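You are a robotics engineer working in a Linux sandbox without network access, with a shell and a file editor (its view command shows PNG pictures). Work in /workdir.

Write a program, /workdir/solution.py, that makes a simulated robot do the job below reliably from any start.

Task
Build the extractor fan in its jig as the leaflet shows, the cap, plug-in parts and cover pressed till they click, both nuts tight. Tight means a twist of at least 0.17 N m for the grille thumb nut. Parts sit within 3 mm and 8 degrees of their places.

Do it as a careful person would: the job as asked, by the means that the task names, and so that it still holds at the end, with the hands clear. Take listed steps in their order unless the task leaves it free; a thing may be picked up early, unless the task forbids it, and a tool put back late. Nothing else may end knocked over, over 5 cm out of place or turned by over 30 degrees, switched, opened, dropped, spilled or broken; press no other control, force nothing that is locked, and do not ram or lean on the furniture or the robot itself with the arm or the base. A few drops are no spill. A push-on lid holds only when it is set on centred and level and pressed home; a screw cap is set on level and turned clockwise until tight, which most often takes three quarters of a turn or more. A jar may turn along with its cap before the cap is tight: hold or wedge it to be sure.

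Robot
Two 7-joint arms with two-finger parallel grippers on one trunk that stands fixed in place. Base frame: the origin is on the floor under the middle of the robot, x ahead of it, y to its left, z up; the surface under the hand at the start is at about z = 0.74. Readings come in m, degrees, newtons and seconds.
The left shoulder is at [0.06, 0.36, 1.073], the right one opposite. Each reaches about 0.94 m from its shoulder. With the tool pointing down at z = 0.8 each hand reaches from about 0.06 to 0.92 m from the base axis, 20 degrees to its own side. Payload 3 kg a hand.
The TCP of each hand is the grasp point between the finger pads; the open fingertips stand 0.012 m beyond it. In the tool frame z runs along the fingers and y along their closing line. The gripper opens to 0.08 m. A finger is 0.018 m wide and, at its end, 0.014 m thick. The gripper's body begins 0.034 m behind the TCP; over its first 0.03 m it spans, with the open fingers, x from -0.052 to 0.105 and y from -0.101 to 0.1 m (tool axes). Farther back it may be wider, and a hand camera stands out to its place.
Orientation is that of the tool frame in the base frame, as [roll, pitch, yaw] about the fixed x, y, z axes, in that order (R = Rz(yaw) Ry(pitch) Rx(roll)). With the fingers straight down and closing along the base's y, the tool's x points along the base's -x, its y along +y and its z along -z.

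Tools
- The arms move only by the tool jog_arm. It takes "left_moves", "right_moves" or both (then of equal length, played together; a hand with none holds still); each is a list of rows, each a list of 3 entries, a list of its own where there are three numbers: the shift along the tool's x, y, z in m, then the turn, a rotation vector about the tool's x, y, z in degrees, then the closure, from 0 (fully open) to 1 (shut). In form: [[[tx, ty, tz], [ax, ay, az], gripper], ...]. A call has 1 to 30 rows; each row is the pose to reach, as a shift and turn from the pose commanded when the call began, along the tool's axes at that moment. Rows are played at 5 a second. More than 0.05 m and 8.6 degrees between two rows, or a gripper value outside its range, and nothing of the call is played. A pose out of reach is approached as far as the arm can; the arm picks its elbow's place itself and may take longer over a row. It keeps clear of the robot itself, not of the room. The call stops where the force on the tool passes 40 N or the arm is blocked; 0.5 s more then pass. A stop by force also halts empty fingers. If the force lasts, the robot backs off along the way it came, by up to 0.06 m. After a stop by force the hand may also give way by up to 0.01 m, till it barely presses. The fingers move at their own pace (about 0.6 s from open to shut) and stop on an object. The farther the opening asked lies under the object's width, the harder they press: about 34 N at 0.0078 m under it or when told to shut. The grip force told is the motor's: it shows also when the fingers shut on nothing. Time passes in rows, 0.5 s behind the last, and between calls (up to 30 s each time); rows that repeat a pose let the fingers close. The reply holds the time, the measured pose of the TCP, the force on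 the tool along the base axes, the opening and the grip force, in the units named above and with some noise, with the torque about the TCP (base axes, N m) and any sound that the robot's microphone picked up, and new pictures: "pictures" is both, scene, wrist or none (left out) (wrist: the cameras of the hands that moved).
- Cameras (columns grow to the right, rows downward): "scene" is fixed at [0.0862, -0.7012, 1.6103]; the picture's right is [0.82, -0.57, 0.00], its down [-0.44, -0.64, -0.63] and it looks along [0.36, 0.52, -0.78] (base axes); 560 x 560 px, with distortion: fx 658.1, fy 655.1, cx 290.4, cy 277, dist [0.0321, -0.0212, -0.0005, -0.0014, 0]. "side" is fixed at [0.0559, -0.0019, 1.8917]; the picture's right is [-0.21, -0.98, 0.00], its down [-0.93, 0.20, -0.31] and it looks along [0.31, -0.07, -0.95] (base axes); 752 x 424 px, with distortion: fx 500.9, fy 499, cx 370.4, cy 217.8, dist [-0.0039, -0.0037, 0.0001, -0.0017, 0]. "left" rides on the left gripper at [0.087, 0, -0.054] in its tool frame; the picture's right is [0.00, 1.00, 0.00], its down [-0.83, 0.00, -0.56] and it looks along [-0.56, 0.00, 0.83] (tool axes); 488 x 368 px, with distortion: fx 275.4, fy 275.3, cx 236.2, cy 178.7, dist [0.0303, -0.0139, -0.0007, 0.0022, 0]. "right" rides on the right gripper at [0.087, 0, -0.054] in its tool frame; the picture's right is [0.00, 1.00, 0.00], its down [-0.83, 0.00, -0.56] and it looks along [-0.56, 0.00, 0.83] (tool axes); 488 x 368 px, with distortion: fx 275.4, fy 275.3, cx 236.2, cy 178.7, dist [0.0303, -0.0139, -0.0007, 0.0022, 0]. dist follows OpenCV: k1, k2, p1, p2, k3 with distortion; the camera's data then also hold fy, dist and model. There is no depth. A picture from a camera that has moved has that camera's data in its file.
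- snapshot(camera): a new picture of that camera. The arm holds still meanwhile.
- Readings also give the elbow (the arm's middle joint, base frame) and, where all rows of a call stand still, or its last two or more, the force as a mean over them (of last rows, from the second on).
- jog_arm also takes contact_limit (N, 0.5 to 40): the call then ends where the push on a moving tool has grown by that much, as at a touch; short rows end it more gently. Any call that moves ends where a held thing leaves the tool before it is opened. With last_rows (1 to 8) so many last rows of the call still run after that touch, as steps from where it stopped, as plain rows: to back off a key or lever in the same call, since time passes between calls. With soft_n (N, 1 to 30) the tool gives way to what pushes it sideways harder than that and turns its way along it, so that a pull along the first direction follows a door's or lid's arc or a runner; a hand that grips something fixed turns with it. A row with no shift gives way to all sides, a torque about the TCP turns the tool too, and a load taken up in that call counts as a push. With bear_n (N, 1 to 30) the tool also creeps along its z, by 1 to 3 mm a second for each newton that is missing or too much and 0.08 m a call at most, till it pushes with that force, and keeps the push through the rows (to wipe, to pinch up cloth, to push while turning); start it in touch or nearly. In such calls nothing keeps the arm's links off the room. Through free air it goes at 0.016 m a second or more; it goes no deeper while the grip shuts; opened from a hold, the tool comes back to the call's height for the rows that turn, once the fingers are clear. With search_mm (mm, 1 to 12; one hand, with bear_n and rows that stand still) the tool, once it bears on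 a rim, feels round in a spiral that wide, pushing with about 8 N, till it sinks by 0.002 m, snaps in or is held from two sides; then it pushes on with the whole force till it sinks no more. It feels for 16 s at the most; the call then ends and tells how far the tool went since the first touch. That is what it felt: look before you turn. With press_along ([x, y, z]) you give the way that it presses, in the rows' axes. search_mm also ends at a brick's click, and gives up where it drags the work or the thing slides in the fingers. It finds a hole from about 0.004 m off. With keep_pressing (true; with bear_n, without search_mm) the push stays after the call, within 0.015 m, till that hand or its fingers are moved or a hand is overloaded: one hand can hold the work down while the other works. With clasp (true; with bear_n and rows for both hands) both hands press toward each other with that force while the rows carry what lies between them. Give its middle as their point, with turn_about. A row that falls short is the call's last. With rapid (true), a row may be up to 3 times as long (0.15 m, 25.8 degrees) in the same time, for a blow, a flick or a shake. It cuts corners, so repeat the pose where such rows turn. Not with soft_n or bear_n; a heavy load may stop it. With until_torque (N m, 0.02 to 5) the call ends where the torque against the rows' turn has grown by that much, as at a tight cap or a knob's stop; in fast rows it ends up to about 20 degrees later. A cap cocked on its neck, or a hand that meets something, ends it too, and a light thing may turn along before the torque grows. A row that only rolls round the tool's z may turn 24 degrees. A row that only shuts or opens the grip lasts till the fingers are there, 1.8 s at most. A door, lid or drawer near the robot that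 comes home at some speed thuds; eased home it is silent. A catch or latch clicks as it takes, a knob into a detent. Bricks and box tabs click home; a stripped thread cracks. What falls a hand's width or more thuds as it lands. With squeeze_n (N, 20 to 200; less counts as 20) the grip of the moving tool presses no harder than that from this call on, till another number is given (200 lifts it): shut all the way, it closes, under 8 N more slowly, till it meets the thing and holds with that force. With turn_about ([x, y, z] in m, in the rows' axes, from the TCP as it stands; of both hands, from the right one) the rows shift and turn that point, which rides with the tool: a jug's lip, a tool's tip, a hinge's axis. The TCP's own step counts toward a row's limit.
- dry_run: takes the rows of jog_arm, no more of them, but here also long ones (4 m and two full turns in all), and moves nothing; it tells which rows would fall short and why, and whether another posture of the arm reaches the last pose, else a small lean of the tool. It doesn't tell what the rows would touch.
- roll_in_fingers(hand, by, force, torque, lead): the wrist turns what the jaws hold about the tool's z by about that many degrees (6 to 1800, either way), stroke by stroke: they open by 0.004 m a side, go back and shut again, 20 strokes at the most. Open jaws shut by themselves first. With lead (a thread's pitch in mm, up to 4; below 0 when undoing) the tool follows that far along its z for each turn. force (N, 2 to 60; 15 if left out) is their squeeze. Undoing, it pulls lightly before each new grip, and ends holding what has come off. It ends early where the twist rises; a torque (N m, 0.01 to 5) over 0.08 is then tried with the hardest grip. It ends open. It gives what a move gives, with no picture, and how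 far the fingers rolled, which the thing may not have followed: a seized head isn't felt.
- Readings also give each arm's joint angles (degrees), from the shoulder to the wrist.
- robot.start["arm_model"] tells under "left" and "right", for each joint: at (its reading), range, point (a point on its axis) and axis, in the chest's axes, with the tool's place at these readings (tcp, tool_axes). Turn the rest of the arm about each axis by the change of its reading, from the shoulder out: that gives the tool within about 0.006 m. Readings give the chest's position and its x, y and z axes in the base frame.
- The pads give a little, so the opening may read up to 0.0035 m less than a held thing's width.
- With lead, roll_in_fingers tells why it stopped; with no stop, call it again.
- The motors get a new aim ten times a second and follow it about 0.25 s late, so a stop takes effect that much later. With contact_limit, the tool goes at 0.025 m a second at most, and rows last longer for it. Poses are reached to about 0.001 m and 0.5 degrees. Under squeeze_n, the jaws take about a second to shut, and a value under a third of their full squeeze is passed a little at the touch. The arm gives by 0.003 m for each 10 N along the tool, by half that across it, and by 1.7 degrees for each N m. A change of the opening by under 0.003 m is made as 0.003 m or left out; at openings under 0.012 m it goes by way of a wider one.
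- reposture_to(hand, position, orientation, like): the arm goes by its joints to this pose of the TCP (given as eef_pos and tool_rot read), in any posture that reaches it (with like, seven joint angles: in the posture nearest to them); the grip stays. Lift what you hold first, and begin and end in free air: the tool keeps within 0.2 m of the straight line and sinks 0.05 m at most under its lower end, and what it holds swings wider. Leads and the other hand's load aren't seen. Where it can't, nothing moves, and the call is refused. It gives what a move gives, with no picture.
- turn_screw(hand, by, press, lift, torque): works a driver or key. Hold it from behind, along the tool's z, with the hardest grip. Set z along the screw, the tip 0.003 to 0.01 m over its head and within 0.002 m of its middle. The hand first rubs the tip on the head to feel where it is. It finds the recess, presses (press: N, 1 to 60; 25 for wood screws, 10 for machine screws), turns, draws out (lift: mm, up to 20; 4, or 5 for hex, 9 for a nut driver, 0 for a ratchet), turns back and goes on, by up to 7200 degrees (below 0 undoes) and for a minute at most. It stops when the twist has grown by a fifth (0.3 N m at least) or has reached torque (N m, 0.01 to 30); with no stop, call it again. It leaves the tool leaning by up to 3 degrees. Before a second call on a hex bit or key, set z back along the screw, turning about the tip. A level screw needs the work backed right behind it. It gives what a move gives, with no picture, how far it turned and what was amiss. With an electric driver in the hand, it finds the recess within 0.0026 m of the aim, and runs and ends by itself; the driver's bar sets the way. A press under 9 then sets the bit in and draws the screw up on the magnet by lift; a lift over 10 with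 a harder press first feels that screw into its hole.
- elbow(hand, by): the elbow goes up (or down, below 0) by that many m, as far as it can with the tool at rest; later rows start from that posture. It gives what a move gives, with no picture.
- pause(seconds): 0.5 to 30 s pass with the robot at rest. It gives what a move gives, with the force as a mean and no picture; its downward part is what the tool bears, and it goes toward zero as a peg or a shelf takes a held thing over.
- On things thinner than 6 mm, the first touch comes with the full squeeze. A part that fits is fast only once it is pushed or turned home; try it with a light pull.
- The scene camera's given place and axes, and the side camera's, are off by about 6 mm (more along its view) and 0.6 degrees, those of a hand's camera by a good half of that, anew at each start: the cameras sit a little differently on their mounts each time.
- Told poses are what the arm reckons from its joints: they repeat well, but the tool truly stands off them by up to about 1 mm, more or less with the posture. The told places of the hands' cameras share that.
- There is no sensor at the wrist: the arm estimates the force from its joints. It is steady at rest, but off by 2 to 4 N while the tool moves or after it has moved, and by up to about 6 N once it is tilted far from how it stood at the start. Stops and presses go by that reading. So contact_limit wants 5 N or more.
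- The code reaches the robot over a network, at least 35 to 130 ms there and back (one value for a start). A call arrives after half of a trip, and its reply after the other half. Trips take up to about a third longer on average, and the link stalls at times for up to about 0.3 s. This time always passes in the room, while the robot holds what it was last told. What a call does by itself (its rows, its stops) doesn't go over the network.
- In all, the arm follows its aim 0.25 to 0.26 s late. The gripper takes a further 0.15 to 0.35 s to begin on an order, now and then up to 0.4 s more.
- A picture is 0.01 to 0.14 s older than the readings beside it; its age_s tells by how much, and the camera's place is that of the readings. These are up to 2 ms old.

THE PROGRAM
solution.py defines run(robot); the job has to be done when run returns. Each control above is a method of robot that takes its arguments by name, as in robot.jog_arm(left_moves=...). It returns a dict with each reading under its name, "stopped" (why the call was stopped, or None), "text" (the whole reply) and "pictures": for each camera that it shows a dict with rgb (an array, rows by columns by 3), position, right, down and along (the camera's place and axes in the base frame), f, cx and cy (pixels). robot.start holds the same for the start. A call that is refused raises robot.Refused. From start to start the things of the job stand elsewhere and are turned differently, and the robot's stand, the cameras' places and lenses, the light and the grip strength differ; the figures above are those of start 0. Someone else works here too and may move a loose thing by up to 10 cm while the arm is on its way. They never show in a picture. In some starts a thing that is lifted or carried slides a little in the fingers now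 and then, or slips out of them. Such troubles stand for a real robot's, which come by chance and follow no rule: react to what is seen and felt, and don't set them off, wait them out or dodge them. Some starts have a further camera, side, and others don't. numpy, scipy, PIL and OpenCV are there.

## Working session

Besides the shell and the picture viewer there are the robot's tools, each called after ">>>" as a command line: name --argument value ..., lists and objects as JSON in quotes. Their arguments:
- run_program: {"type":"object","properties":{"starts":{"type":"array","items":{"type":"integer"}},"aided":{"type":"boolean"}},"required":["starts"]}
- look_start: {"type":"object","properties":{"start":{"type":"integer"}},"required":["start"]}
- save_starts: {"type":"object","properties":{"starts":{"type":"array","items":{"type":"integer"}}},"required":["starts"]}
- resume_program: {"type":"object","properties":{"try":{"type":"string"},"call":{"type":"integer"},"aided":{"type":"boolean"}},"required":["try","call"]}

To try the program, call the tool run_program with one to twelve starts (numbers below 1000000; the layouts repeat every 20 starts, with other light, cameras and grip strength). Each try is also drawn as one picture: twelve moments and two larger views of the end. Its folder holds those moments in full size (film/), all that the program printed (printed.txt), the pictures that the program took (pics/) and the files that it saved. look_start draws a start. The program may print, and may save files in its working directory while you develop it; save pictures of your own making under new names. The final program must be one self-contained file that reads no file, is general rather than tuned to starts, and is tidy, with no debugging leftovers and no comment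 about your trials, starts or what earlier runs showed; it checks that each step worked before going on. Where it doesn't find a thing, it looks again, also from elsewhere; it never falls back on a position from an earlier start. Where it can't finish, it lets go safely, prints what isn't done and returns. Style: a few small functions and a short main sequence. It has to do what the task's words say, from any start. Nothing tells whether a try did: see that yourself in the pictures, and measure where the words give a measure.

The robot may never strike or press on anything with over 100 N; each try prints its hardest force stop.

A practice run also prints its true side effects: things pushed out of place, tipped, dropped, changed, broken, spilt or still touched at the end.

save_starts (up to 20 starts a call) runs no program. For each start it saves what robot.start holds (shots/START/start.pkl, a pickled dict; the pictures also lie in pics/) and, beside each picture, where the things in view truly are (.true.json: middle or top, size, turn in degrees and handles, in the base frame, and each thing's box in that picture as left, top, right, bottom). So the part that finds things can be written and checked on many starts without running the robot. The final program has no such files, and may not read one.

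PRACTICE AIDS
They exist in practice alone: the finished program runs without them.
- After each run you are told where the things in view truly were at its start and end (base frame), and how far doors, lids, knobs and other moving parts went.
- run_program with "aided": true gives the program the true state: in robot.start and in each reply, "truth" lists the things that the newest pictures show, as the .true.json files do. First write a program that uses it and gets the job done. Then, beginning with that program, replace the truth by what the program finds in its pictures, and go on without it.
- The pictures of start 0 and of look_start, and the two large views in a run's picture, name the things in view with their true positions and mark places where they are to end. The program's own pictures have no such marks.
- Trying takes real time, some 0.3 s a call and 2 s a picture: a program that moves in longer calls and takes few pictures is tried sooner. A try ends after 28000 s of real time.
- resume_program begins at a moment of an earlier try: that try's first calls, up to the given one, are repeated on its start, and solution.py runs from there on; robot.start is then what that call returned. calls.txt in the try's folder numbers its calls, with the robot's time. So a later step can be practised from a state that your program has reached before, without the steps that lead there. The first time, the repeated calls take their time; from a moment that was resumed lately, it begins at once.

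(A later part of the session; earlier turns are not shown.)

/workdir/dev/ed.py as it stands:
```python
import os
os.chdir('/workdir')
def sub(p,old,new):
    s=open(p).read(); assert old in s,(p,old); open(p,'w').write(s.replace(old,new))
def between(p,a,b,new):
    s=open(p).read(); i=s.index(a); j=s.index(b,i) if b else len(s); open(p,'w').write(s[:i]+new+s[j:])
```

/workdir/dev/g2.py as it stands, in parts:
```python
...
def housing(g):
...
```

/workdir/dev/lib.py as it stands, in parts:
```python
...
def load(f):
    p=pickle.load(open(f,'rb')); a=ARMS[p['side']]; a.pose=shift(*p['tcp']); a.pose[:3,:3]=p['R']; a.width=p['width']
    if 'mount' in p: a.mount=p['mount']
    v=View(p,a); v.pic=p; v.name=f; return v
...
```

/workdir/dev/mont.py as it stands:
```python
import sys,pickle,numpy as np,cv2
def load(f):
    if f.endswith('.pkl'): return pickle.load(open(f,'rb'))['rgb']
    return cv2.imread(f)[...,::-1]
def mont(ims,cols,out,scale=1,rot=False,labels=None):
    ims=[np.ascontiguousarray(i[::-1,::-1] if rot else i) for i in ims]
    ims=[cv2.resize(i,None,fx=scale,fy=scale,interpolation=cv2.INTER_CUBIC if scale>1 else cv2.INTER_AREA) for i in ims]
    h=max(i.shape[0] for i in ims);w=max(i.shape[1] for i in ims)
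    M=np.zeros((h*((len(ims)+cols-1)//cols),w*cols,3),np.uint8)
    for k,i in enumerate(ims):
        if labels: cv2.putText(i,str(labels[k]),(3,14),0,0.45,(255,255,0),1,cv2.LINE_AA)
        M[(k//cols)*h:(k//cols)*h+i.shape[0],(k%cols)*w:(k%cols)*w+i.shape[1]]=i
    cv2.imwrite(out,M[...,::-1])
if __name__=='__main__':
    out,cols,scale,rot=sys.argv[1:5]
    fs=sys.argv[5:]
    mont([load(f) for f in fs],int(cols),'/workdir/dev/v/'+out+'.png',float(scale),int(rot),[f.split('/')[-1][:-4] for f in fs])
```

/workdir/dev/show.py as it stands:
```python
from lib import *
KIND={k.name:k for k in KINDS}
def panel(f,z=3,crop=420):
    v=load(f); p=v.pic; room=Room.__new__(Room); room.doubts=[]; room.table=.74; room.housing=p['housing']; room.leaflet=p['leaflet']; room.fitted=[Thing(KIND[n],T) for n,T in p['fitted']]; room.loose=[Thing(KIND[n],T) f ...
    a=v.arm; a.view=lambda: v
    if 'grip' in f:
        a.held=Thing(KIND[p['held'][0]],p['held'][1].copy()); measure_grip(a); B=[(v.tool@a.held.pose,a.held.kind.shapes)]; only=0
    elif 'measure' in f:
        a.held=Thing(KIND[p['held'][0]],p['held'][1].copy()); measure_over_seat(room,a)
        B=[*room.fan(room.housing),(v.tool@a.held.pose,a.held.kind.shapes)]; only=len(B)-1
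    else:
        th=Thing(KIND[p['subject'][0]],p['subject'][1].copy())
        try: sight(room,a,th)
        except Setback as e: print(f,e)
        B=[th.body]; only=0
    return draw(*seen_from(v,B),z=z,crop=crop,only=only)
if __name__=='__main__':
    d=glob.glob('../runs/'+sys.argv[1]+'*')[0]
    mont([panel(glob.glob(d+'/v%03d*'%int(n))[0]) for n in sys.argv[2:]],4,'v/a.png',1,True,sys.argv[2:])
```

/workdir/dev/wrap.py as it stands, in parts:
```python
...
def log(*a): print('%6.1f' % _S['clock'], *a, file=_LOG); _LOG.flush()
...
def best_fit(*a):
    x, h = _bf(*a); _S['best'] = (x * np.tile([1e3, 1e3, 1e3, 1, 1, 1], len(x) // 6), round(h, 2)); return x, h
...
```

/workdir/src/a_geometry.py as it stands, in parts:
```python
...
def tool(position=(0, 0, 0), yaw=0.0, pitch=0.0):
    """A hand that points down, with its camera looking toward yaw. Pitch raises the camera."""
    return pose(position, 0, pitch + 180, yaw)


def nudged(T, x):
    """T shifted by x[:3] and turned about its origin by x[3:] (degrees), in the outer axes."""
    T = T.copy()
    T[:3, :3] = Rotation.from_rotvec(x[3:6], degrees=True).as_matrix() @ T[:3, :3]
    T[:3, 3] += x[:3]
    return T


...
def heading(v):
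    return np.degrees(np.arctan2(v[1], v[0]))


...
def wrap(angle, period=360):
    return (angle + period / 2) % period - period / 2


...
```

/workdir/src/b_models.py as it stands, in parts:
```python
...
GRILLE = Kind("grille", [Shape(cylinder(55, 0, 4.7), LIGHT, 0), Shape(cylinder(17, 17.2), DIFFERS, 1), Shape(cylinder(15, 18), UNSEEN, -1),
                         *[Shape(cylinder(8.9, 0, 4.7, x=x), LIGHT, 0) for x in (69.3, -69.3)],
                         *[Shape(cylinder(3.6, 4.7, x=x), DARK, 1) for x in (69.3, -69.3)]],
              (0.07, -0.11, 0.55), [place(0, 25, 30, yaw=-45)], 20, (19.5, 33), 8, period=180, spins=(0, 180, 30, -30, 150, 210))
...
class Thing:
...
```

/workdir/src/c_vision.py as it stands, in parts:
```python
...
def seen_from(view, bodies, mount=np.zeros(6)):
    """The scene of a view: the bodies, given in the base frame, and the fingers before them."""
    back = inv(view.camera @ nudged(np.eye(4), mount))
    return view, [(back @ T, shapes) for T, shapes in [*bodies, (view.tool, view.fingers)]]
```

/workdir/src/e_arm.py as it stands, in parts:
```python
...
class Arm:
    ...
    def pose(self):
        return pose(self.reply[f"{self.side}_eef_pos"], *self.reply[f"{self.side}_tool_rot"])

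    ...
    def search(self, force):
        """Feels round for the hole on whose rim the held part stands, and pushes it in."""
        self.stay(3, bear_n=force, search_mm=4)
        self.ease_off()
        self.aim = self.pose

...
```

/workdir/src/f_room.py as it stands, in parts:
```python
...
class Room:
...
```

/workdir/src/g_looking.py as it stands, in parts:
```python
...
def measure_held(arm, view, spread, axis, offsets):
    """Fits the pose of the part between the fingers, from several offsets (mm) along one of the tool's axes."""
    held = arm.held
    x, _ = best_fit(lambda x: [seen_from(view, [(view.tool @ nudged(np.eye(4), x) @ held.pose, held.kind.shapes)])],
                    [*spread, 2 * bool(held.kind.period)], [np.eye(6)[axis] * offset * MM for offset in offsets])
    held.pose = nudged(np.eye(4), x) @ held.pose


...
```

```bash
cd /workdir && n=$(grep -n "PART grille" runs/030_start144/log.txt | head -1 | cut -d: -f1); sed -n "$((n)),$((n+75))p" runs/030_start144/log.txt | grep -v "park" | sed 's/q \[[^]]*\]//' | cut -c1-215 | head -64
```

```text
 936.1 PART grille
 937.0    . r follow<go<route              [596.3 173.9 894.5] [179.8, 0.0, -90.0] w8.4 F [0.1, 2.1, -1.0] miss [ 0.1 -0.3 -0.5]  
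 943.2 PLAN fetch 24 left [547.66 493.61 759.5 ] twist -40 pitch -0 ease 1.00 bonus -0.00 then ease 1.00 twist 22
 946.5    . l follow<route<approach        [547.7 493.1 804.7] [-179.7, 0.0, 110.5] w42.6 F [-2.7, -1.2, 0.8] miss [ 0.  -0.5  0.2]  
 947.3    . l stay<view<sight              [547.5 493.3 804.8] [-179.8, 0.1, 110.6] w42.6 F [-1.7, -1.2, 0.8] miss [-0.2 -0.2  0.2]  
 947.3 SIGHT v093 grille like 0.66 n 1 hits [0.83 0.83] up 1 moved [ 0.68 -1.04] err [ 0.3 -1.4  0. ] yaw -114.0 tilt 0
 948.4    . l follow<go<take               [547.9 493.3 784.3] [-179.8, 0.1, 111.1] w42.6 F [0.0, -1.5, 1.9] miss [-0.4  0.7 -0.2]  
 950.0    . l feel<take<fetch              [548.8 493.2 759.5] [-179.8, 0.1, 111.1] w42.6 F [0.3, -1.1, 0.4] miss [0.5 0.6 0. ]  
 951.6    . l stay<set_fingers<take        [548.6 492.8 759.3] [179.9, -0.2, 111.1] w32.8 F [1.1, -0.4, 0.5] miss [ 0.3  0.2 -0.2]  
 952.4    . l stay<view<measure_grip       [548.6 492.8 759.3] [179.9, -0.2, 111.1] w32.8 F [1.1, -0.4, 0.5] miss [ 0.3  0.2 -0.2]  
 952.4 GRIP v094 grille [-0.5  -0.15 -0.45] hit 0.59 err [ 0.7 -1.8 -0. ] yaw -114.0 tilt 0
 953.9    . l follow<go<route              [548.1 493.1 902.8] [-180.0, -0.3, 111.1] w32.8 F [0.6, -0.6, -0.3] miss [-0.2  0.5  0.2]  
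 957.0    . l follow<route<set_in          [645.1 125.5 901.9] [179.7, -0.1, 134.8] w32.5 F [0.6, -0.4, 0.2] miss [ 0.3 -0.2 -0.7]  
 957.8    . l follow<go<route              [644.  125.9 893.9] [179.8, -0.2, 134.8] w32.5 F [-0.5, -1.9, 3.6] miss [-0.8  0.2 -0.4]  
 958.5    . l stay<view<measure_over_seat  [644.2 125.9 894.1] [179.8, -0.2, 134.8] w32.5 F [0.0, -2.2, 3.1] miss [-0.4  0.2 -0.1]  
 958.5 HAND v095 grille housing [ 0.04 -1.56  0.   -0.  ] held [ 0.   -0.24  0.54  0.    0.   -0.27] hits 0.95 0.28 err [ 0.4 -1.8  0.3] yaw -94.0 tilt 0
 959.6    . l follow<go<set_in             [644.9 124.3 887.2] [179.7, -0.1, 134.3] w32.5 F [0.9, -2.1, 0.1] miss [-0.1  0.  -0.6]  
 961.0    . l feel<set_in                  [645.2 124.1 882.8] [179.7, -0.1, 134.3] w32.5 F [1.0, -1.6, 2.1] miss [ 0.2 -0.2 24. ]  stopped in row 4 (left hand): the force on the tool changed by as much as was asked
 967.2    . l stay<search<set_in           [642.3 121.2 864.2] [-180.0, -0.4, 134.4] w32.5 F [0.6, -1.0, 0.7] miss [ -2.7  -3.1 -18.6]  the left tool went since the first touch: [-0.0035, -0.003, -0.0186] | stopped 
 969.4    . l stay<ease_off<search         [642.1 120.9 865.8] [179.9, -0.4, 134.3] w32.5 F [-0.4, -1.8, 1.4] miss [-0.2 -0.3  1.6]  
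 971.6    . l stay<bear<set_in             [642.4 120.5 862.6] [179.9, -0.3, 134.4] w32.5 F [-1.3, -0.1, 7.8] miss [ 0.3 -0.4 -3.2]  
 973.8    . l stay<bear<set_in             [642.5 120.5 862.6] [179.9, -0.3, 134.5] w32.5 F [-0.9, -0.2, 7.5] miss [ 0.4 -0.4 -3.2]  
 976.0    . l stay<ease_off<set_in         [642.4 120.5 862.6] [179.9, -0.3, 134.4] w32.5 F [1.4, -0.8, 2.3] miss [ 0.3 -0.4 -3.2]  
 977.4    . l stay<set_fingers<let_go      [642.3 120.4 861.7] [179.9, -0.3, 134.4] w40.6 F [1.5, -0.5, 0.6] miss [ 0.2 -0.5 -0.9]  
 978.4    . l follow<go<press_home         [642.2 120.5 884.1] [179.9, -0.3, 134.4] w40.6 F [-1.5, 0.7, 0.8] miss [ 0.1 -0.4 -0.9]  
 980.0    . l stay<set_fingers<press_home  [642.2 120.4 884.2] [179.9, -0.3, 134.4] w0.0 F [-1.6, 0.7, 1.0] miss [ 0.1 -0.4 -0.6]  
 980.8    . l follow<go<press_home         [645.  123.8 882.2] [179.9, -0.3, 134.4] w0.0 F [-2.3, -0.9, 2.0] miss [-0.2  0.2 -0.8]  
 982.6    . l feel<press_home<press_home   [645.5 123.7 872.9] [-179.9, 0.0, 134.4] w0.0 F [1.4, -0.9, 1.0] miss [0.3 0.1 3.9]  stopped in row 5 (left hand): the force on the tool changed by as much as was asked; th
 984.8    . l stay<bear<press_home         [645.7 123.5 872.9] [180.0, 0.1, 134.4] w0.0 F [-1.0, 0.0, 8.1] miss [ 0.5 -0.1  0. ]  
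 987.0    . l stay<ease_off<press_home     [645.6 123.6 872.9] [-179.9, 0.1, 134.4] w0.0 F [1.2, -0.9, 2.3] miss [0.4 0.  0. ]  
 988.0    . l follow<go<press_home         [645.7 123.8 892.6] [-179.9, 0.1, 134.4] w0.0 F [-1.2, 0.0, -0.4] miss [ 0.5  0.2 -0.4]  
 988.0 HOME grille clicked False
 988.0 PART thumb nut
 988.9    . l follow<go<route              [645.6 123.7 892.4] [-179.9, 0.1, 134.4] w0.0 F [-1.3, 0.1, -0.3] miss [ 0.3  0.1 -0.6]  
 992.8 PLAN fetch 96 right [738.9  -78.35 755.5 ] twist 22 pitch -0 ease 0.80 bonus -0.00 then ease 0.45 twist 11
 997.3    . r follow<route<approach        [740.4 -78.9 801.9] [-179.8, 0.1, -90.5] w34.5 F [0.1, 0.5, -1.8] miss [ 1.5 -0.6  1.4]  
 998.1    . r stay<view<sight              [740.3 -79.  801.9] [-179.7, 0.1, -90.6] w34.5 F [0.0, 0.5, -2.0] miss [-0.1 -0.1  0. ]  
 998.1 SIGHT v096 thumb nut like 0.60 n 15 hits [0.89 0.89] up 1 moved [-0.22  0.88] err [-0.3 -0.5  0. ] yaw -10.0 tilt 0
1000.5    . r follow<go<take               [739.2 -77.4 781.5] [179.8, -0.1, -89.8] w34.5 F [1.5, 3.4, -1.3] miss [0.5 0.1 1. ]  
1002.3    . r feel<take<fetch              [738.9 -77.6 755.9] [179.7, -0.1, -89.8] w34.5 F [0.9, 2.5, -1.3] miss [ 0.2 -0.1  0.4]  
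1003.9    . r stay<set_fingers<take        [738.8 -77.6 755.9] [179.7, -0.1, -89.8] w24.1 F [0.8, 2.5, -1.3] miss [ 0.1 -0.1  0.4]  
1004.7    . r stay<view<measure_grip       [738.8 -77.6 755.9] [179.7, -0.1, -89.8] w24.1 F [0.9, 2.5, -1.3] miss [ 0.1 -0.1  0.4]  
1004.7 GRIP v097 thumb nut [-0.22 -0.04  0.  ] hit 0.85 err [-0.2 -0.2 -0. ] yaw -10.0 tilt 0
1006.1    . r follow<go<route              [738.7 -77.5 898.4] [179.8, -0.1, -89.8] w24.1 F [1.8, 3.1, -1.6] miss [ 0.  -0.  -0.5]  
1007.5    . r follow<route<set_in          [694.   73.5 899. ] [179.9, -0.1, -89.8] w24.1 F [-0.3, 1.6, -1.6] miss [-0.2 -0.7  0.1]  
1008.4    . r follow<go<route              [694.2  74.4 891.6] [179.9, 0.0, -89.8] w24.1 F [0.1, 1.9, -1.2] miss [-0.   0.2  0.7]  
1009.2    . r stay<view<measure_over_seat  [694.2  74.3 891.3] [179.9, 0.0, -89.8] w24.1 F [0.2, 1.8, -1.5] miss [-0.   0.1  0.2]  
1009.2 HAND v098 thumb nut housing [ 0.08  1.95  0.   -0.07] held [ 0.    0.06 -0.33  0.    0.    0.  ] hits 0.89 0.89 err [ 0.2 -0.3  0.7] yaw -10.0 tilt 0
1010.3    . r follow<go<set_in             [694.1  76.4 883.5] [179.9, 0.0, -89.8] w24.1 F [1.0, 2.7, -0.9] miss [-0.2  0.3 -0.1]  
1012.3    . r feel<set_in                  [694.2  76.1 869.4] [179.9, 0.0, -89.8] w24.1 F [0.3, 2.4, -0.9] miss [-0.1  0.   9.8]  stopped in row 7 (right hand): the force on the tool changed by as much as was asked
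1014.5    . r stay<bear<set_in             [694.3  76.2 869.3] [-180.0, 0.0, -89.8] w24.1 F [-2.8, 0.1, 6.8] miss [-0.   0.1 -0.1]  
1016.7    . r stay<ease_off<set_in         [694.3  76.2 869.4] [179.9, 0.0, -89.8] w24.1 F [0.0, 2.1, 1.1] miss [-0.   0.1  0. ]  
1080.3    . r tighten                      [694.8  74.6 866. ] [-179.8, -0.6, 99.5] w37.7 F [0.5, 2.6, -1.9] miss [ 0.5 -1.5 -3.4]  fingers rolled: 1070.0 | strokes: 7
1142.4    . r tighten                      [694.3  74.8 864.2] [179.6, -0.9, 109.3] w37.7 F [0.8, 0.8, -3.2] miss [-0.5  0.2 -1.8]  fingers rolled: 890.0 | strokes: 6
1184.2    . r tighten                      [694.3  74.8 862.6] [-179.9, 1.2, -58.9] w37.7 F [1.4, 1.9, -2.7] miss [ 0.   0.  -1.6]  fingers rolled: 209.0 | strokes: 5 | stopped: the twist at the wrist rose to the to
1185.2    . r follow<go<press_home         [693.8  75.3 886.2] [-179.9, 1.2, -58.9] w37.7 F [0.1, 1.9, -2.5] miss [-0.5  0.5  0.2]  
1186.8    . r stay<set_fingers<press_home  [693.9  75.2 886.2] [-179.9, 1.2, -58.9] w9.3 F [0.1, 1.8, -2.4] miss [-0.3  0.3  0.1]  
1187.6    . r follow<go<press_home         [694.3  76.  884. ] [-179.8, 0.1, -58.9] w9.3 F [1.1, 1.9, -2.3] miss [ 0.1 -0.4  0. ]  
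1189.5    . r feel<press_home<press_home   [694.4  76.5 874. ] [180.0, 0.0, -58.9] w9.3 F [0.0, 3.2, -2.5] miss [0.2 0.1 4. ]  stopped in row 5 (right hand): the force on the tool changed by as much as was asked; th
1191.7    . r stay<bear<press_home         [694.8  76.5 874. ] [-179.9, 0.0, -58.9] w9.9 F [-2.9, 0.6, 6.8] miss [0.6 0.1 0. ]  
1193.9    . r stay<ease_off<press_home     [694.7  76.5 874. ] [-179.9, 0.0, -58.9] w9.6 F [-1.4, 1.7, 2.1] miss [0.5 0.1 0. ]  
1194.9    . r follow<go<press_home         [694.8  76.1 891.7] [-179.9, -0.1, -58.9] w9.3 F [0.8, 1.9, -3.0] miss [ 0.6 -0.3 -2.3]  
1194.9 HOME thumb nut clicked False
1194.9 PART thumb nut
```

```bash
cd /workdir/dev && cat lib.py | head -60; cat d17.py; OMP_NUM_THREADS=1 python d17.py 030:144:94 030:144:95 030:144:98 030:144:101
```

```text
import sys,pickle,glob,types,time
for f in sorted(glob.glob('/workdir/src/[a-y]_*.py')): exec(compile(open(f).read(),f,'exec'))
from mont import mont
np.set_printoptions(precision=2,suppress=True,linewidth=220)
ARMS={s:types.SimpleNamespace(mount=np.eye(4),side=s) for s in ('left','right')}
def load(f):
    p=pickle.load(open(f,'rb')); a=ARMS[p['side']]; a.pose=shift(*p['tcp']); a.pose[:3,:3]=p['R']; a.width=p['width']
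    if 'mount' in p: a.mount=p['mount']
    v=View(p,a); v.pic=p; v.name=f; return v
def draw(view,bodies,z=3,crop=None,only=None):
    im=cv2.resize((255*(view.pic['rgb']/255.)**.65).astype('u1'),None,fx=z,fy=z,interpolation=cv2.INTER_CUBIC)
    m=outline_marks(view,bodies); at=mark_pixels(view,bodies,m); e,w=nearest_edges(view,at,m,2)
    for u,q,s in zip(at,e,w):
        cv2.circle(im,tuple(int(round(c)) for c in (u+.5)*z-.5),1 if z>2 else 0,(0,255,0) if norm(u-q)<1.2 and s>.2 else (255,0,0),-1)
    if crop:
        if only is not None: at=at[m[:,0]==only]
        c=((at.min(0)+at.max(0))/2*z).astype(int); im=cv2.getRectSubPix(im,(crop,crop),(float(c[0]),float(c[1])))
    return im
NAMES={'motor':'fan motor','impeller':'fan impeller','spacer':'grille spacer','grille':'fan grille','thumb nut':'grille thumb nut'}
def tname(k): return NAMES.get(k.name,k.name)
def truths(V):
    T={}
    for v in V:
        for t in v.pic['truth']: T[(t['name'],tuple(np.round(t['centre'],2)))]=t
    return list(T.values())
from show import *
A=[a.split(':') for a in sys.argv[1:]]
mont([panel(glob.glob('../runs/%s*%s/v%03d*'%(a[0],a[1],int(a[2])))[0],z=4,crop=400) for a in A],4,'v/a.png',1,True,[':'.join(a[1:]) for a in A])
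```

View /workdir/dev/v/a.png

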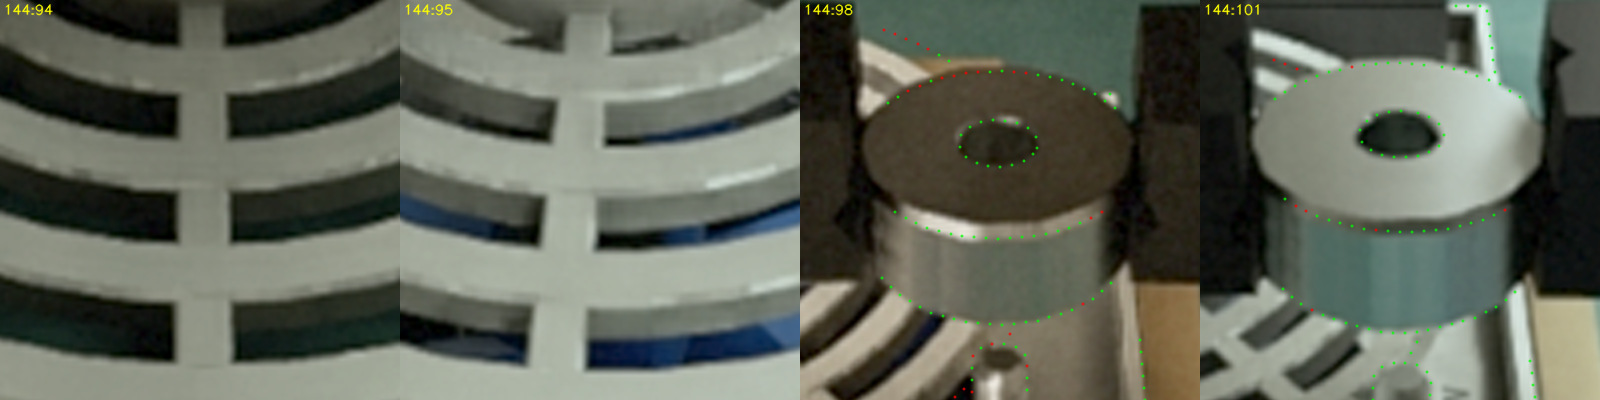

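```bash
cd /workdir/dev && cat > d32.py <<'EOF'
from show import *
A=[a.split(':') for a in sys.argv[1:]]
mont([panel(glob.glob('../runs/%s*%s/v%03d*'%(a[0],a[1],int(a[2])))[0],z=2,crop=None) for a in A],2,'v/a.png',1,True,[':'.join(a[1:]) for a in A])
EOF
OMP_NUM_THREADS=1 python d32.py 030:144:94 030:144:95 030:144:98 030:144:101
```

```text
(no output)
```

View /workdir/dev/v/a.png

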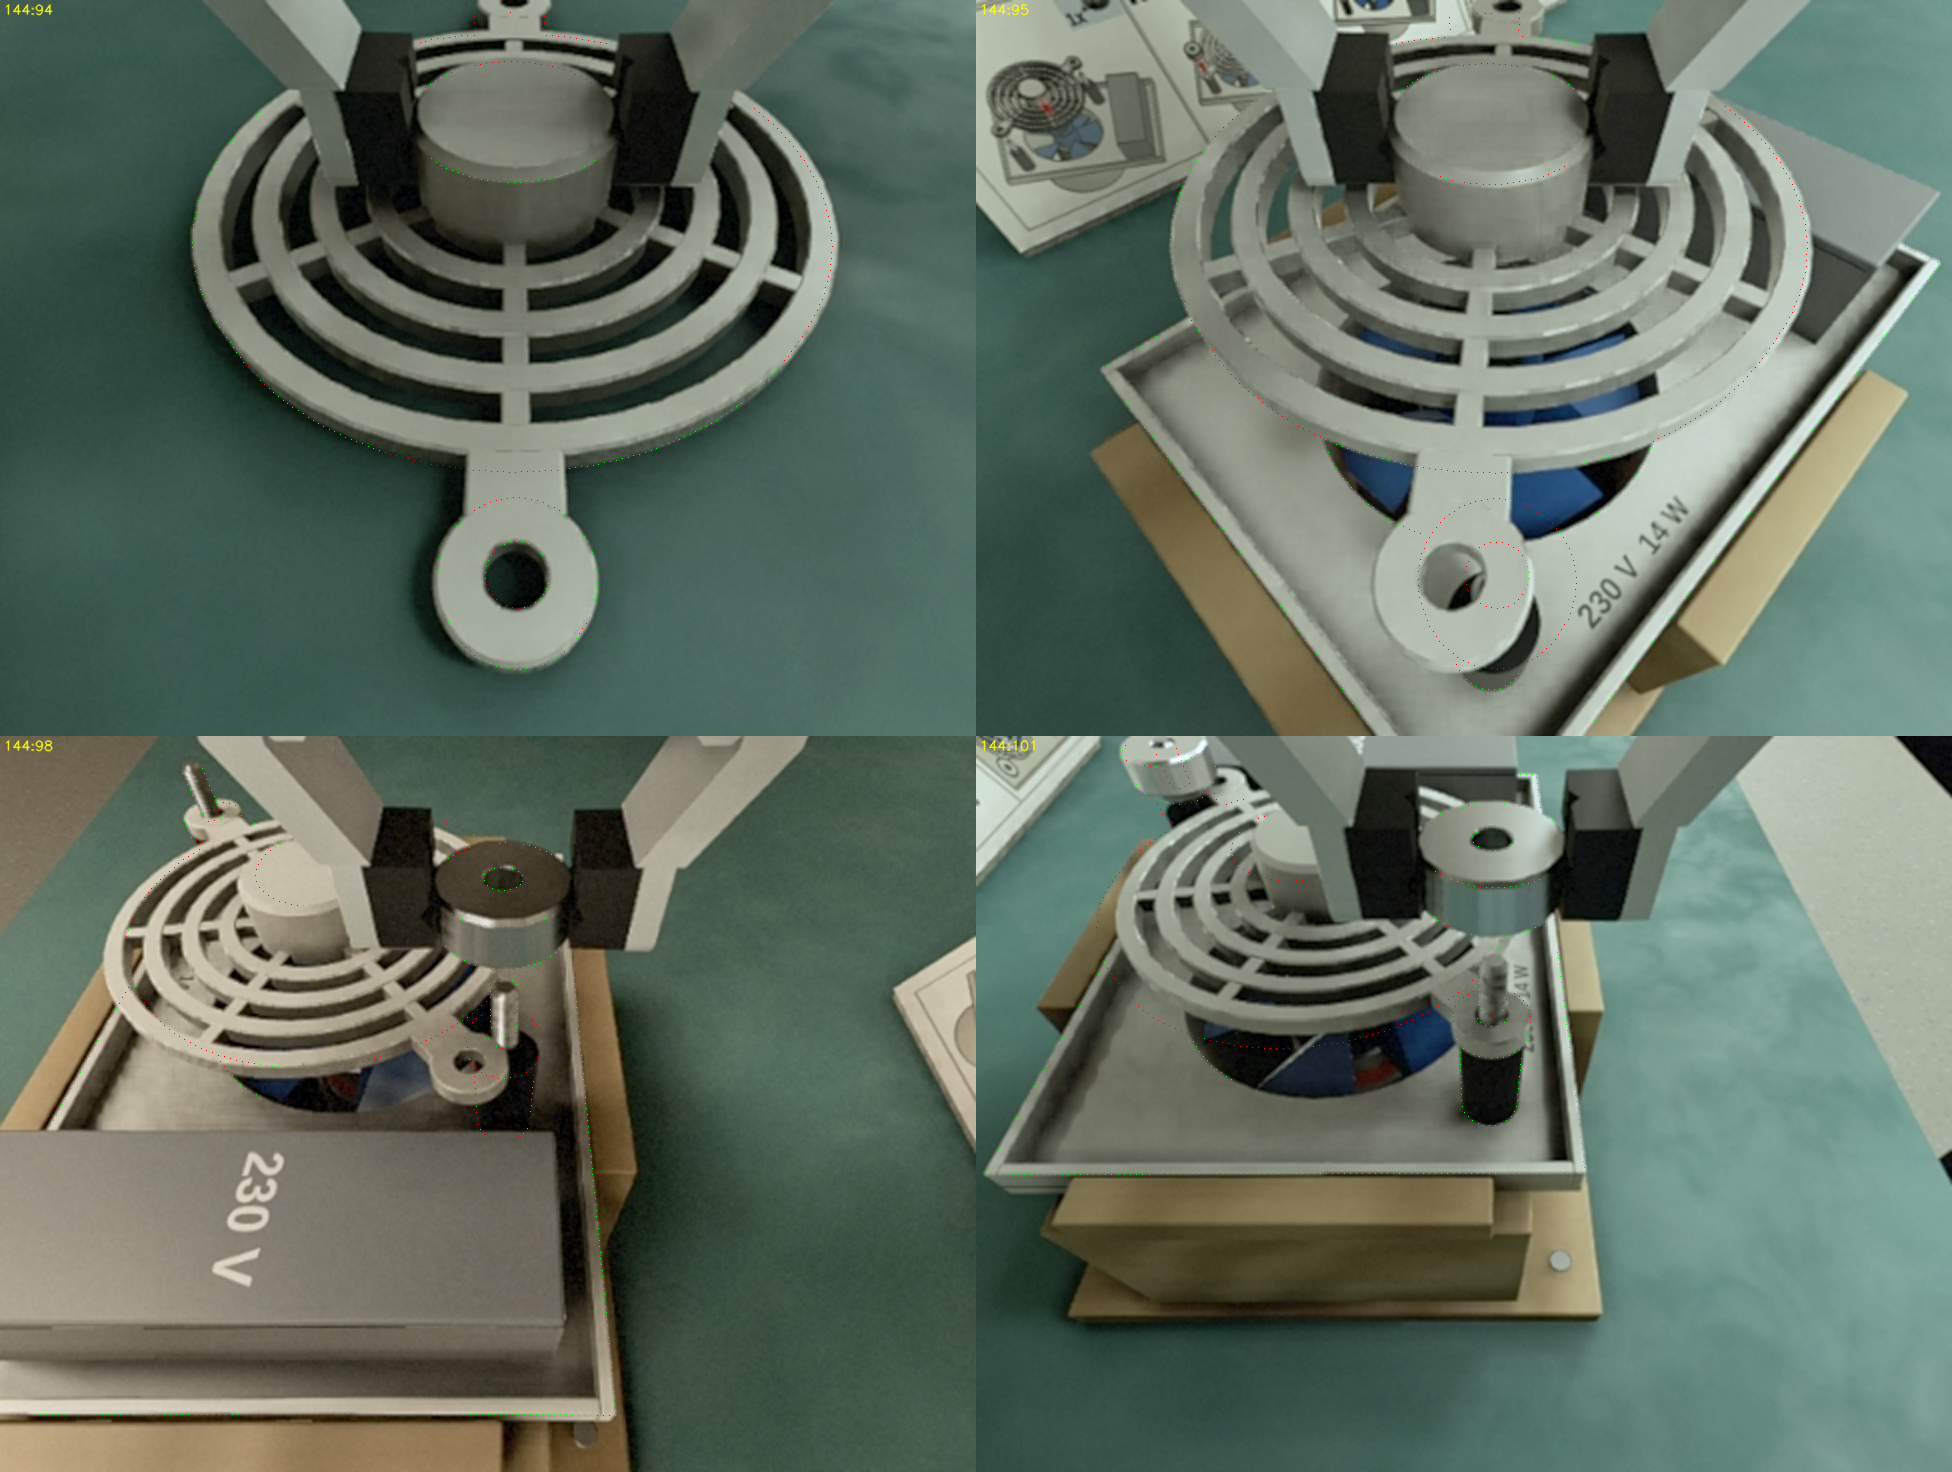

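```bash
cd /workdir && cat > dev/d33.py <<'EOF'
# in-hand changes between grip and seat (truth), and slips
import sys,glob,re,collections,numpy as np
Y=collections.defaultdict(list)
for a in sys.argv[1:]:
  for f in sorted(glob.glob('runs/%s*/log.txt'%a)):
    g=None; L=open(f).read().split('\n'); last=None
    for i,l in enumerate(L):
        m=re.search(r'\. [lr] (\S+) +\[(.*?)\] \[(.*?)\] w(\S+)',l)
        if m: last=(m.group(1),np.array(m.group(2).split(),float),np.array(m.group(3).split(','),float),float(l.split()[0]))
        m=re.search(r'GRIP v\d+ (.*?) \[.*err \[(.*?)\] yaw (\S+) tilt (\S+)',l)
        if m: g=(m.group(1),float(m.group(3))-last[2][2],last)
        m=re.search(r'HAND v\d+ (.*?) housing.*held \[(.*?)\] hits \S+ (\S+) err \[(.*?)\] yaw (\S+) tilt (\S+)',l)
        if m and g and g[0]==m.group(1):
            d=(float(m.group(5))-last[2][2]-g[1]+180)%360-180
            Y[g[0]].append((d,float(m.group(6)),float(m.group(3)))); g=None
        if 'SETBACK' in l and 'slipped' in l:
            name=re.search(r'the (.*) slipped',l).group(1)
            st=next((x for x in L[i:] if 'STOCK' in x),'')
            c=[np.array([float(u),float(v)]) for u,v in re.findall(r"\('%s', (\S+), (\S+), "%name,st)]
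            d=min([np.linalg.norm(x-last[1][:2]/1e3) for x in c],default=-1)
            print(f[5:8],f[14:17],'%-14s'%name,'%-26s'%last[0],'t+%.1f'%(last[3]-g[2][3] if g else -1),'at',last[1].round(),'from grip %.0f'%(np.linalg.norm((last[1]-g[2][1])[:2]) if g else -1),'pitch %.0f'%last[2][1],'landed %.0f mm off'%(d*1e3))
for k,v in Y.items():
    v=np.array(v); print('%-15s'%k,len(v),'yaw change',np.percentile(v[:,0],[0,10,50,90,100]).round(0),'tilt max',np.sort(v[:,1])[-3:],'hits',np.percentile(v[:,2],[0,10,50]).round(2))
EOF
python dev/d33.py 02[2-8] 030; n=$(grep -n "PART shaft" runs/030_start144/log.txt | head -1 | cut -d: -f1); sed -n "$((n)),$((n+50))p" runs/030_start144/log.txt | grep -E "SIGHT|GRIP|HAND|set_in|SETBACK" | grep -v ease_off | sed 's/q \[[^]]*\]//; s/miss \[[^]]*\]//' | cut -c1-200
```

```text
024 31/ thumb nut      go<route<set_in            t+1.4 at [ 539. -270.  882.] from grip 0 pitch -0 landed 34 mm off
026 110 impeller       go<route<set_in            t+1.5 at [408. 187. 906.] from grip 1 pitch 0 landed 9 mm off
026 110 impeller       go<route<set_in            t+1.4 at [400. 183. 905.] from grip 0 pitch 0 landed 1 mm off
026 114 wiring cover   go<route<set_in            t+3.8 at [ 504. -150.  888.] from grip 200 pitch 0 landed 27 mm off
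026 118 motor          go<route<set_in            t+1.5 at [425. 259. 940.] from grip 1 pitch 0 landed 12 mm off
026 118 wiring cover   go<route<set_in            t+1.3 at [ 428. -335.  885.] from grip 1 pitch -0 landed 7 mm off
027 124 damp sensor    follow<route<set_down      t+4.9 at [ 692. -333.  812.] from grip 14 pitch 0 landed 55 mm off
027 124 damp sensor    follow<route<set_down      t+3.8 at [ 646. -340.  812.] from grip 2 pitch 0 landed 73 mm off
027 124 spacer         follow<route<set_in        t+3.1 at [634. -53. 917.] from grip 128 pitch 0 landed 36 mm off
028 129 terminal block follow<route<set_down      t+5.0 at [ 649. -270.  875.] from grip 354 pitch -0 landed 71 mm off
028 129 terminal block follow<go<route            t+2.0 at [ 690. -211.  802.] from grip 1 pitch 10 landed 1 mm off
028 132 timer module   follow<route<set_down      t+4.2 at [ 486. -568.  812.] from grip 4 pitch 0 landed 100 mm off
030 139 damp sensor    follow<route<set_down      t+7.7 at [510. 280. 894.] from grip 575 pitch -14 landed -1000 mm off
030 143 terminal block follow<route<set_down      t+9.6 at [633. 521. 852.] from grip 598 pitch -20 landed 69 mm off
030 143 grille         follow<go<route            t+1.4 at [531. 387. 888.] from grip 1 pitch 0 landed 1 mm off
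030 147 timer module   follow<route<set_down      t+4.4 at [321. 114. 811.] from grip 69 pitch -0 landed 51 mm off
030 147 timer module   follow<route<set_down      t+6.4 at [322. 148. 811.] from grip 81 pitch 0 landed 54 mm off
030 147 capacitor      follow<route<set_in        t+7.5 at [486. -89. 884.] from grip 311 pitch 0 landed 72 mm off
motor           36 yaw change [-1. -0.  0.  1.  1.] tilt max [0. 0. 0.] hits [0.49 0.58 0.66]
impeller        36 yaw change [-6. -0.  0.  0.  2.] tilt max [0. 0. 0.] hits [0.53 0.62 0.88]
shaft cap       37 yaw change [-45.  -0.   0.   1.   3.] tilt max [ 90.  90. 180.] hits [0.3  0.42 0.61]
damp sensor     41 yaw change [-1. -0.  0.  0.  1.] tilt max [1. 1. 1.] hits [0.5  0.68 0.89]
timer module    40 yaw change [-0. -0.  0.  1.  1.] tilt max [0. 0. 0.] hits [0.67 0.73 0.91]
terminal block  38 yaw change [-1. -0. -0.  1.  1.] tilt max [0. 0. 0.] hits [0.51 0.59 0.9 ]
capacitor       36 yaw change [-1. -0.  0.  1. 11.] tilt max [1. 1. 1.] hits [0.62 0.72 0.83]
wiring cover    30 yaw change [-1. -1.  0.  1.  1.] tilt max [0. 0. 0.] hits [0.46 0.5  0.78]
spacer          60 yaw change [-17.  -1.  -0.   1.  23.] tilt max [  1.   1. 180.] hits [0.32 0.79 0.95]
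grille          30 yaw change [-4. -1. -0.  1.  1.] tilt max [0. 0. 0.] hits [0.28 0.56 0.68]
thumb nut       58 yaw change [-1. -0.  0.  1. 12.] tilt max [  0.   2. 180.] hits [0.46 0.74 0.89]
 220.6 SIGHT v031 shaft cap like 0.78 n 28 hits [0.83 0.83] up 1 moved [-1.38 -1.85] err [-0.3 -2.7  0. ] yaw -159.0 tilt 0
 228.0 GRIP v032 shaft cap [-0.82  0.06  0.  ] hit 0.41 err [-0.7 -3.4 -0. ] yaw -159.0 tilt 0
 233.1    . l follow<route<set_in          [644.3 122.2 866.1] [-179.9, 0.0, 179.7] w18.6 F [0.7, -2.8, -2.6]   
 234.7 HAND v033 shaft cap housing [0.17 0.11 0.   0.09] held [ 0.   -0.03  1.61  0.    0.    0.  ] hits 0.65 0.5 err [ 2.3  0.  -1.7] yaw -51.0 tilt 0
 235.7    . l follow<go<set_in             [644.3 122.9 853. ] [-179.9, 0.0, -179.8] w18.6 F [1.3, -1.9, 0.8]   
 237.8    . l feel<set_in                  [646.2 123.4 838.8] [-179.9, -0.1, -179.8] w18.6 F [0.7, -1.5, 1.7]   stopped in row 6 (left hand): the force on the tool changed by as much as was asked; th
 240.0    . l stay<bear<set_in             [647.5 123.1 835. ] [-179.8, 0.5, -179.8] w18.3 F [-2.0, 1.0, 28.3]   
 242.2    . l stay<bear<set_in             [647.7 123.2 835. ] [-179.8, 0.6, -179.8] w18.3 F [-2.0, 1.5, 30.0]   
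 246.0    . l follow<go<set_in             [644.6 122.7 860.1] [-179.9, 0.0, -179.8] w18.3 F [-1.2, -2.8, -1.4]   
 246.8 HAND v034 shaft cap housing [-0.16 -0.31  0.    0.03] held [ 0.   -0.03 -3.51  0.    0.    0.  ] hits 0.88 0.59 err [ 2.6 -0.4 -1.6] yaw -47.0 tilt 1
 248.1    . l follow<go<set_in             [644.8 122.7 849.8] [-179.9, 0.0, -179.8] w18.3 F [-1.6, -3.1, 0.9]   
 249.8    . l feel<set_in                  [645.  122.5 843. ] [-179.9, -0.1, -179.8] w18.3 F [0.4, -0.5, 0.3]   stopped in row 5 (left hand): the force on the tool changed by as much as was asked; th
 252.3    . l stay<search<set_in           [647.2 122.8 835.4] [-180.0, 0.3, -179.8] w18.3 F [-2.1, -2.1, 4.0]   the left tool went since the first touch: [0.0019, 0.0005, -0.0076] | stopped in row 3 
 256.7    . l stay<bear<set_in             [648.8 123.  835.3] [-179.9, 0.5, -179.8] w18.3 F [-8.7, 3.0, 29.3]   
 262.0    . l shove<set_in                 [649.4 123.1 835.4] [180.0, 0.8, -179.8] w18.3 F [-3.2, -1.5, 5.8]   stopped in row 11 (left hand): the force on the tool passed its limit at 42 N (the readi
 265.8    . l follow<go<set_in             [644.4 122.3 857.1] [-179.9, -0.2, -179.8] w18.3 F [-1.7, -2.3, -1.5]   
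 266.6 HAND v035 shaft cap housing [ 0.22 -0.19  0.   -0.12] held [ 0.   -0.03  0.09  0.    0.    0.  ] hits 0.78 0.53 err [ 3.2 -0.7 -1.6] yaw -46.0 tilt 2
 267.7    . l follow<go<set_in             [644.5 122.3 849.8] [-179.9, -0.2, -179.8] w18.3 F [0.9, -0.7, 2.0]   
 269.4    . l feel<set_in                  [645.1 121.9 843. ] [-179.9, -0.2, 179.7] w18.3 F [-0.2, -0.8, 0.8]   stopped in row 6 (left hand): the force on the tool changed by as much as was asked; th
 274.2    . l stay<search<set_in           [647.3 123.6 835.4] [-179.8, 0.4, 179.7] w18.3 F [-1.7, 0.3, 6.1]   the left tool went since the first touch: [0.002, 0.0015, -0.0077] | stopped in row 3 (le
 278.7    . l stay<bear<set_in             [649.  123.1 835.3] [-179.7, 0.7, 179.6] w18.3 F [-10.7, 3.7, 29.5]   
 280.9    . l stay<bear<set_in             [649.2 123.2 835.2] [-179.7, 0.8, 179.6] w18.3 F [-9.2, 3.0, 28.4]   
 285.9    . l shove<set_in                 [649.1 123.3 834.9] [-179.8, 0.8, 179.7] w18.3 F [-10.9, 2.6, 37.3]   
 289.6    . l follow<go<set_in             [645.  121.9 856.3] [180.0, 0.0, 179.7] w18.3 F [0.3, -0.2, -0.8]   
 289.6 SETBACK Setback the shaft cap would not go in
```

```bash
cd /workdir && cat > dev/e44.py <<'EOF'
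from ed import *
between('src/g_looking.py','def measure_held(','    part = view.tool','''def measure_held(arm, view, spread, axis, offsets):
    """Fits the pose of the part between the fingers, from several offsets along (0 to 2) or round (3 to 5) an axis of the tool."""
    held = arm.held
    x, _ = best_fit(lambda x: [seen_from(view, [(view.tool @ nudged(np.eye(4), x) @ held.pose, held.kind.shapes)])],
                    [*spread, 0, 0, 2 * bool(held.kind.period)], np.outer(offsets, np.eye(6)[axis]))
    held.pose = nudged(np.eye(4), x) @ held.pose


def measure_grip(arm):
    """Measures how the part sits between the fingers while it still stands on the table."""
    measure_held(arm, arm.view(), [0.001, 0.0003, 0], 0, (0, 0.003, -0.003, 0.006, -0.006))


def measure_over_seat(room, arm):
    """Measures the part in the fingers, which may have slid down or turned, and the housing under it in one picture."""
    view = arm.view()
    if arm.held.kind is GRILLE:
        measure_held(arm, view, [0.001, 0.0002, 0.001], 5, sorted(range(-12, 13), key=abs))
    measure_held(arm, view, [0, 0.0002, 0.002], 2, (0, 0.003, 0.006, -0.003))
''')
EOF
cd dev && python e44.py && cat > d34.py <<'EOF'
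from show import *
import multiprocessing as mp
cv2.setNumThreads(1)
def one(a):
    f,inj=a
    v=load(f); p=v.pic
    if p['held'][0]!='grille': return
    room=Room.__new__(Room); room.housing=p['housing']; room.fitted=[Thing(KIND[n],T) for n,T in p['fitted']]
    a=v.arm; a.view=lambda: v; a.held=Thing(GRILLE,nudged(np.eye(4),np.array(inj,float))@p['held'][1]); t0=time.time()
    measure_over_seat(room,a)
    t=[t for t in p['truth'] if t['name']=='fan grille']
    if not t: return
    t=t[0]; P=Thing(GRILLE,v.tool@a.held.pose)
    return f[8:26],*(v.tool[:3,:3].T@(P.middle-t['centre'])*1e3),wrap(heading(P.pose[:,0])-t['yaw']+45,180),time.time()-t0
if __name__=='__main__':
    fs=[f for a in sys.argv[1:] for f in sorted(glob.glob('../runs/%s*/v*over_seat.pkl'%a))]
    for inj in ([0]*6,[0,0,0,0,0,6.5],[.001,0,-.003,0,0,-3.3]):
        with mp.Pool(2) as p: R=[r for r in p.map(one,[(f,inj) for f in fs]) if r]
        A=np.array([r[1:] for r in R]); print(inj,len(A),'mean',A.mean(0),'sd',A.std(0),'max',np.abs(A).max(0))
        for r in R:
            if max(map(abs,r[1:3]))>1.6 or abs(r[4])>1.3 or '144' in r[0]: print('  ',r[0],np.array(r[1:]))
EOF
OMP_NUM_THREADS=1 python d34.py 026 027 030
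```

```text
[0, 0, 0, 0, 0, 0] 27 mean [ -0.25  -0.17  -0.3  -23.18   0.44] sd [ 0.74  0.87  0.43 86.62  0.01] max [ 1.51  2.02  0.95 90.    0.46]
   026_start110/v094_ [  0.5    1.22  -0.77 -89.71   0.43]
   026_start112/v090_ [ -0.81  -0.24  -0.79 -89.84   0.43]
   026_start113/v091_ [  0.44  -0.01   0.84 -89.67   0.43]
   026_start114/v084_ [  1.51   0.12  -0.51 -89.53   0.46]
   026_start115/v074_ [-0.26  0.12 -0.25 90.    0.45]
   026_start116/v074_ [ -1.07  -0.29  -0.45 -89.32   0.46]
   026_start118/v096_ [-0.78 -0.24 -0.27 89.53  0.43]
   026_start119/v089_ [-0.06 -1.41 -0.29 89.9   0.44]
   027_start120/v179_ [ 0.02  0.12 -0.33 89.46  0.42]
   027_start121/v204_ [-1.43 -0.12  0.71 89.96  0.45]
   027_start122/v198_ [ 0.26  1.52  0.29 89.91  0.45]
   027_start123/v228_ [ -0.4   -0.8   -0.14 -89.27   0.46]
   027_start124/v193_ [ -0.49  -0.2   -0.58 -89.5    0.45]
   027_start125/v281_ [ -0.79   0.65   0.19 -89.84   0.43]
   027_start126/v228_ [ -0.98   1.41   0.01 -89.93   0.43]
   027_start127/v185_ [  0.02   0.81  -0.89 -89.5    0.44]
   030_start136/v074_ [ -1.16   0.74   0.02 -89.31   0.43]
   030_start137/v068_ [-0.82  0.01 -0.95 89.81  0.44]
   030_start138/v067_ [-0.98  0.43 -0.25 89.58  0.43]
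   030_start140/v087_ [ -0.02  -0.81  -0.32 -89.61   0.45]
   030_start141/v073_ [  0.79  -1.51  -0.4  -89.77   0.43]
   030_start142/v085_ [  0.77  -0.63  -0.66 -89.55   0.43]
   030_start143/v109_ [  0.95  -0.68  -0.23 -89.77   0.44]
   030_start144/v095_ [ -1.13  -1.37  -0.64 -89.91   0.44]
   030_start145/v071_ [ -0.79  -0.41  -0.37 -89.44   0.43]
   030_start146/v074_ [-0.5  -0.85 -0.4  89.78  0.43]
   030_start147/v113_ [ 0.32 -2.02 -0.67 89.59  0.43]
[0, 0, 0, 0, 0, 6.5] 27 mean [ -0.26  -0.18  -0.44 -23.42   0.44] sd [ 0.74  0.84  0.71 86.32  0.01] max [ 1.52  2.02  3.38 90.    0.46]
   026_start110/v094_ [  0.51   1.22  -0.78 -89.71   0.44]
   026_start112/v090_ [ -0.81  -0.24  -0.79 -89.84   0.44]
   026_start113/v091_ [  0.44  -0.01   0.84 -89.67   0.43]
   026_start114/v084_ [  1.52   0.12  -0.51 -89.53   0.46]
   026_start115/v074_ [-0.26  0.12 -0.25 90.    0.45]
   026_start116/v074_ [ -1.07  -0.29  -0.45 -89.32   0.44]
   026_start118/v096_ [-0.77 -0.23 -0.27 89.52  0.42]
   026_start119/v089_ [-0.06 -1.41 -0.3  89.9   0.44]
   027_start120/v179_ [ 0.03  0.12 -0.33 89.46  0.42]
   027_start121/v204_ [-1.43 -0.12  0.71 89.96  0.46]
   027_start122/v198_ [-0.01  1.11 -3.38 83.52  0.43]
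   027_start123/v228_ [ -0.4   -0.8   -0.14 -89.27   0.44]
   027_start124/v193_ [ -0.48  -0.2   -0.59 -89.5    0.43]
   027_start125/v281_ [ -0.79   0.65   0.19 -89.84   0.42]
   027_start126/v228_ [ -0.98   1.41   0.01 -89.93   0.43]
   027_start127/v185_ [  0.03   0.81  -0.89 -89.5    0.44]
   030_start136/v074_ [ -1.16   0.74   0.02 -89.31   0.42]
   030_start137/v068_ [-0.82  0.01 -0.95 89.81  0.45]
   030_start138/v067_ [-0.97  0.43 -0.25 89.58  0.44]
   030_start140/v087_ [ -0.02  -0.81  -0.32 -89.61   0.44]
   030_start141/v073_ [  0.79  -1.51  -0.4  -89.77   0.45]
   030_start142/v085_ [  0.77  -0.63  -0.66 -89.55   0.45]
   030_start143/v109_ [  0.96  -0.69  -0.23 -89.76   0.44]
   030_start144/v095_ [ -1.13  -1.37  -0.64 -89.91   0.45]
   030_start145/v071_ [ -0.79  -0.41  -0.37 -89.44   0.44]
   030_start146/v074_ [-0.49 -0.85 -0.4  89.78  0.43]
   030_start147/v113_ [ 0.32 -2.02 -0.66 89.59  0.44]
[0.001, 0, -0.003, 0, 0, -3.3] 27 mean [  0.11  -0.08  -1.26 -29.58   0.45] sd [ 0.79  0.85  1.08 84.27  0.01] max [ 1.88  2.02  3.02 89.85  0.47]
   026_start110/v094_ [  1.16   1.52  -3.02 -89.47   0.44]
   026_start112/v090_ [ -0.63  -0.18  -0.9  -89.85   0.45]
   026_start113/v091_ [ 1.17 -0.77 -1.66 89.53  0.45]
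   026_start114/v084_ [  1.88   0.94  -2.08 -89.07   0.46]
   026_start115/v074_ [ 0.23 -0.73 -2.63 89.11  0.46]
   026_start116/v074_ [ -0.58  -0.24  -0.51 -89.29   0.46]
   026_start118/v096_ [-0.32 -0.02 -0.44 89.71  0.45]
   026_start119/v089_ [  0.65  -0.77  -2.79 -89.67   0.47]
   027_start120/v179_ [ 0.35  0.19 -0.44 89.45  0.44]
   027_start121/v204_ [ -0.91   0.6   -1.68 -89.52   0.47]
   027_start122/v198_ [  0.9    1.31   0.14 -86.39   0.46]
   027_start123/v228_ [  0.16  -0.72  -0.15 -89.21   0.47]
   027_start124/v193_ [ -0.03   0.42  -2.72 -89.17   0.45]
   027_start125/v281_ [ 0.06  0.25 -2.41 89.77  0.45]
   027_start126/v228_ [  0.21   1.23  -3.   -87.4    0.46]
   027_start127/v185_ [  0.03   0.81  -0.9  -89.5    0.47]
   030_start136/v074_ [ -1.14   0.75   0.02 -89.32   0.43]
   030_start137/v068_ [-0.81  0.   -0.95 89.8   0.47]
   030_start138/v067_ [-0.96  0.43 -0.26 89.58  0.45]
   030_start140/v087_ [ -0.    -0.81  -0.33 -89.61   0.44]
   030_start141/v073_ [  0.77  -1.51  -0.39 -89.77   0.45]
   030_start142/v085_ [  1.4   -0.06  -2.93 -89.06   0.44]
   030_start143/v109_ [  0.97  -0.68  -0.23 -89.77   0.43]
   030_start144/v095_ [ -0.62  -0.81  -2.42 -89.6    0.45]
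   030_start145/v071_ [ -0.77  -0.41  -0.39 -89.45   0.44]
   030_start146/v074_ [-0.48 -0.85 -0.41 89.79  0.42]
   030_start147/v113_ [ 0.33 -2.02 -0.67 89.59  0.43]
```

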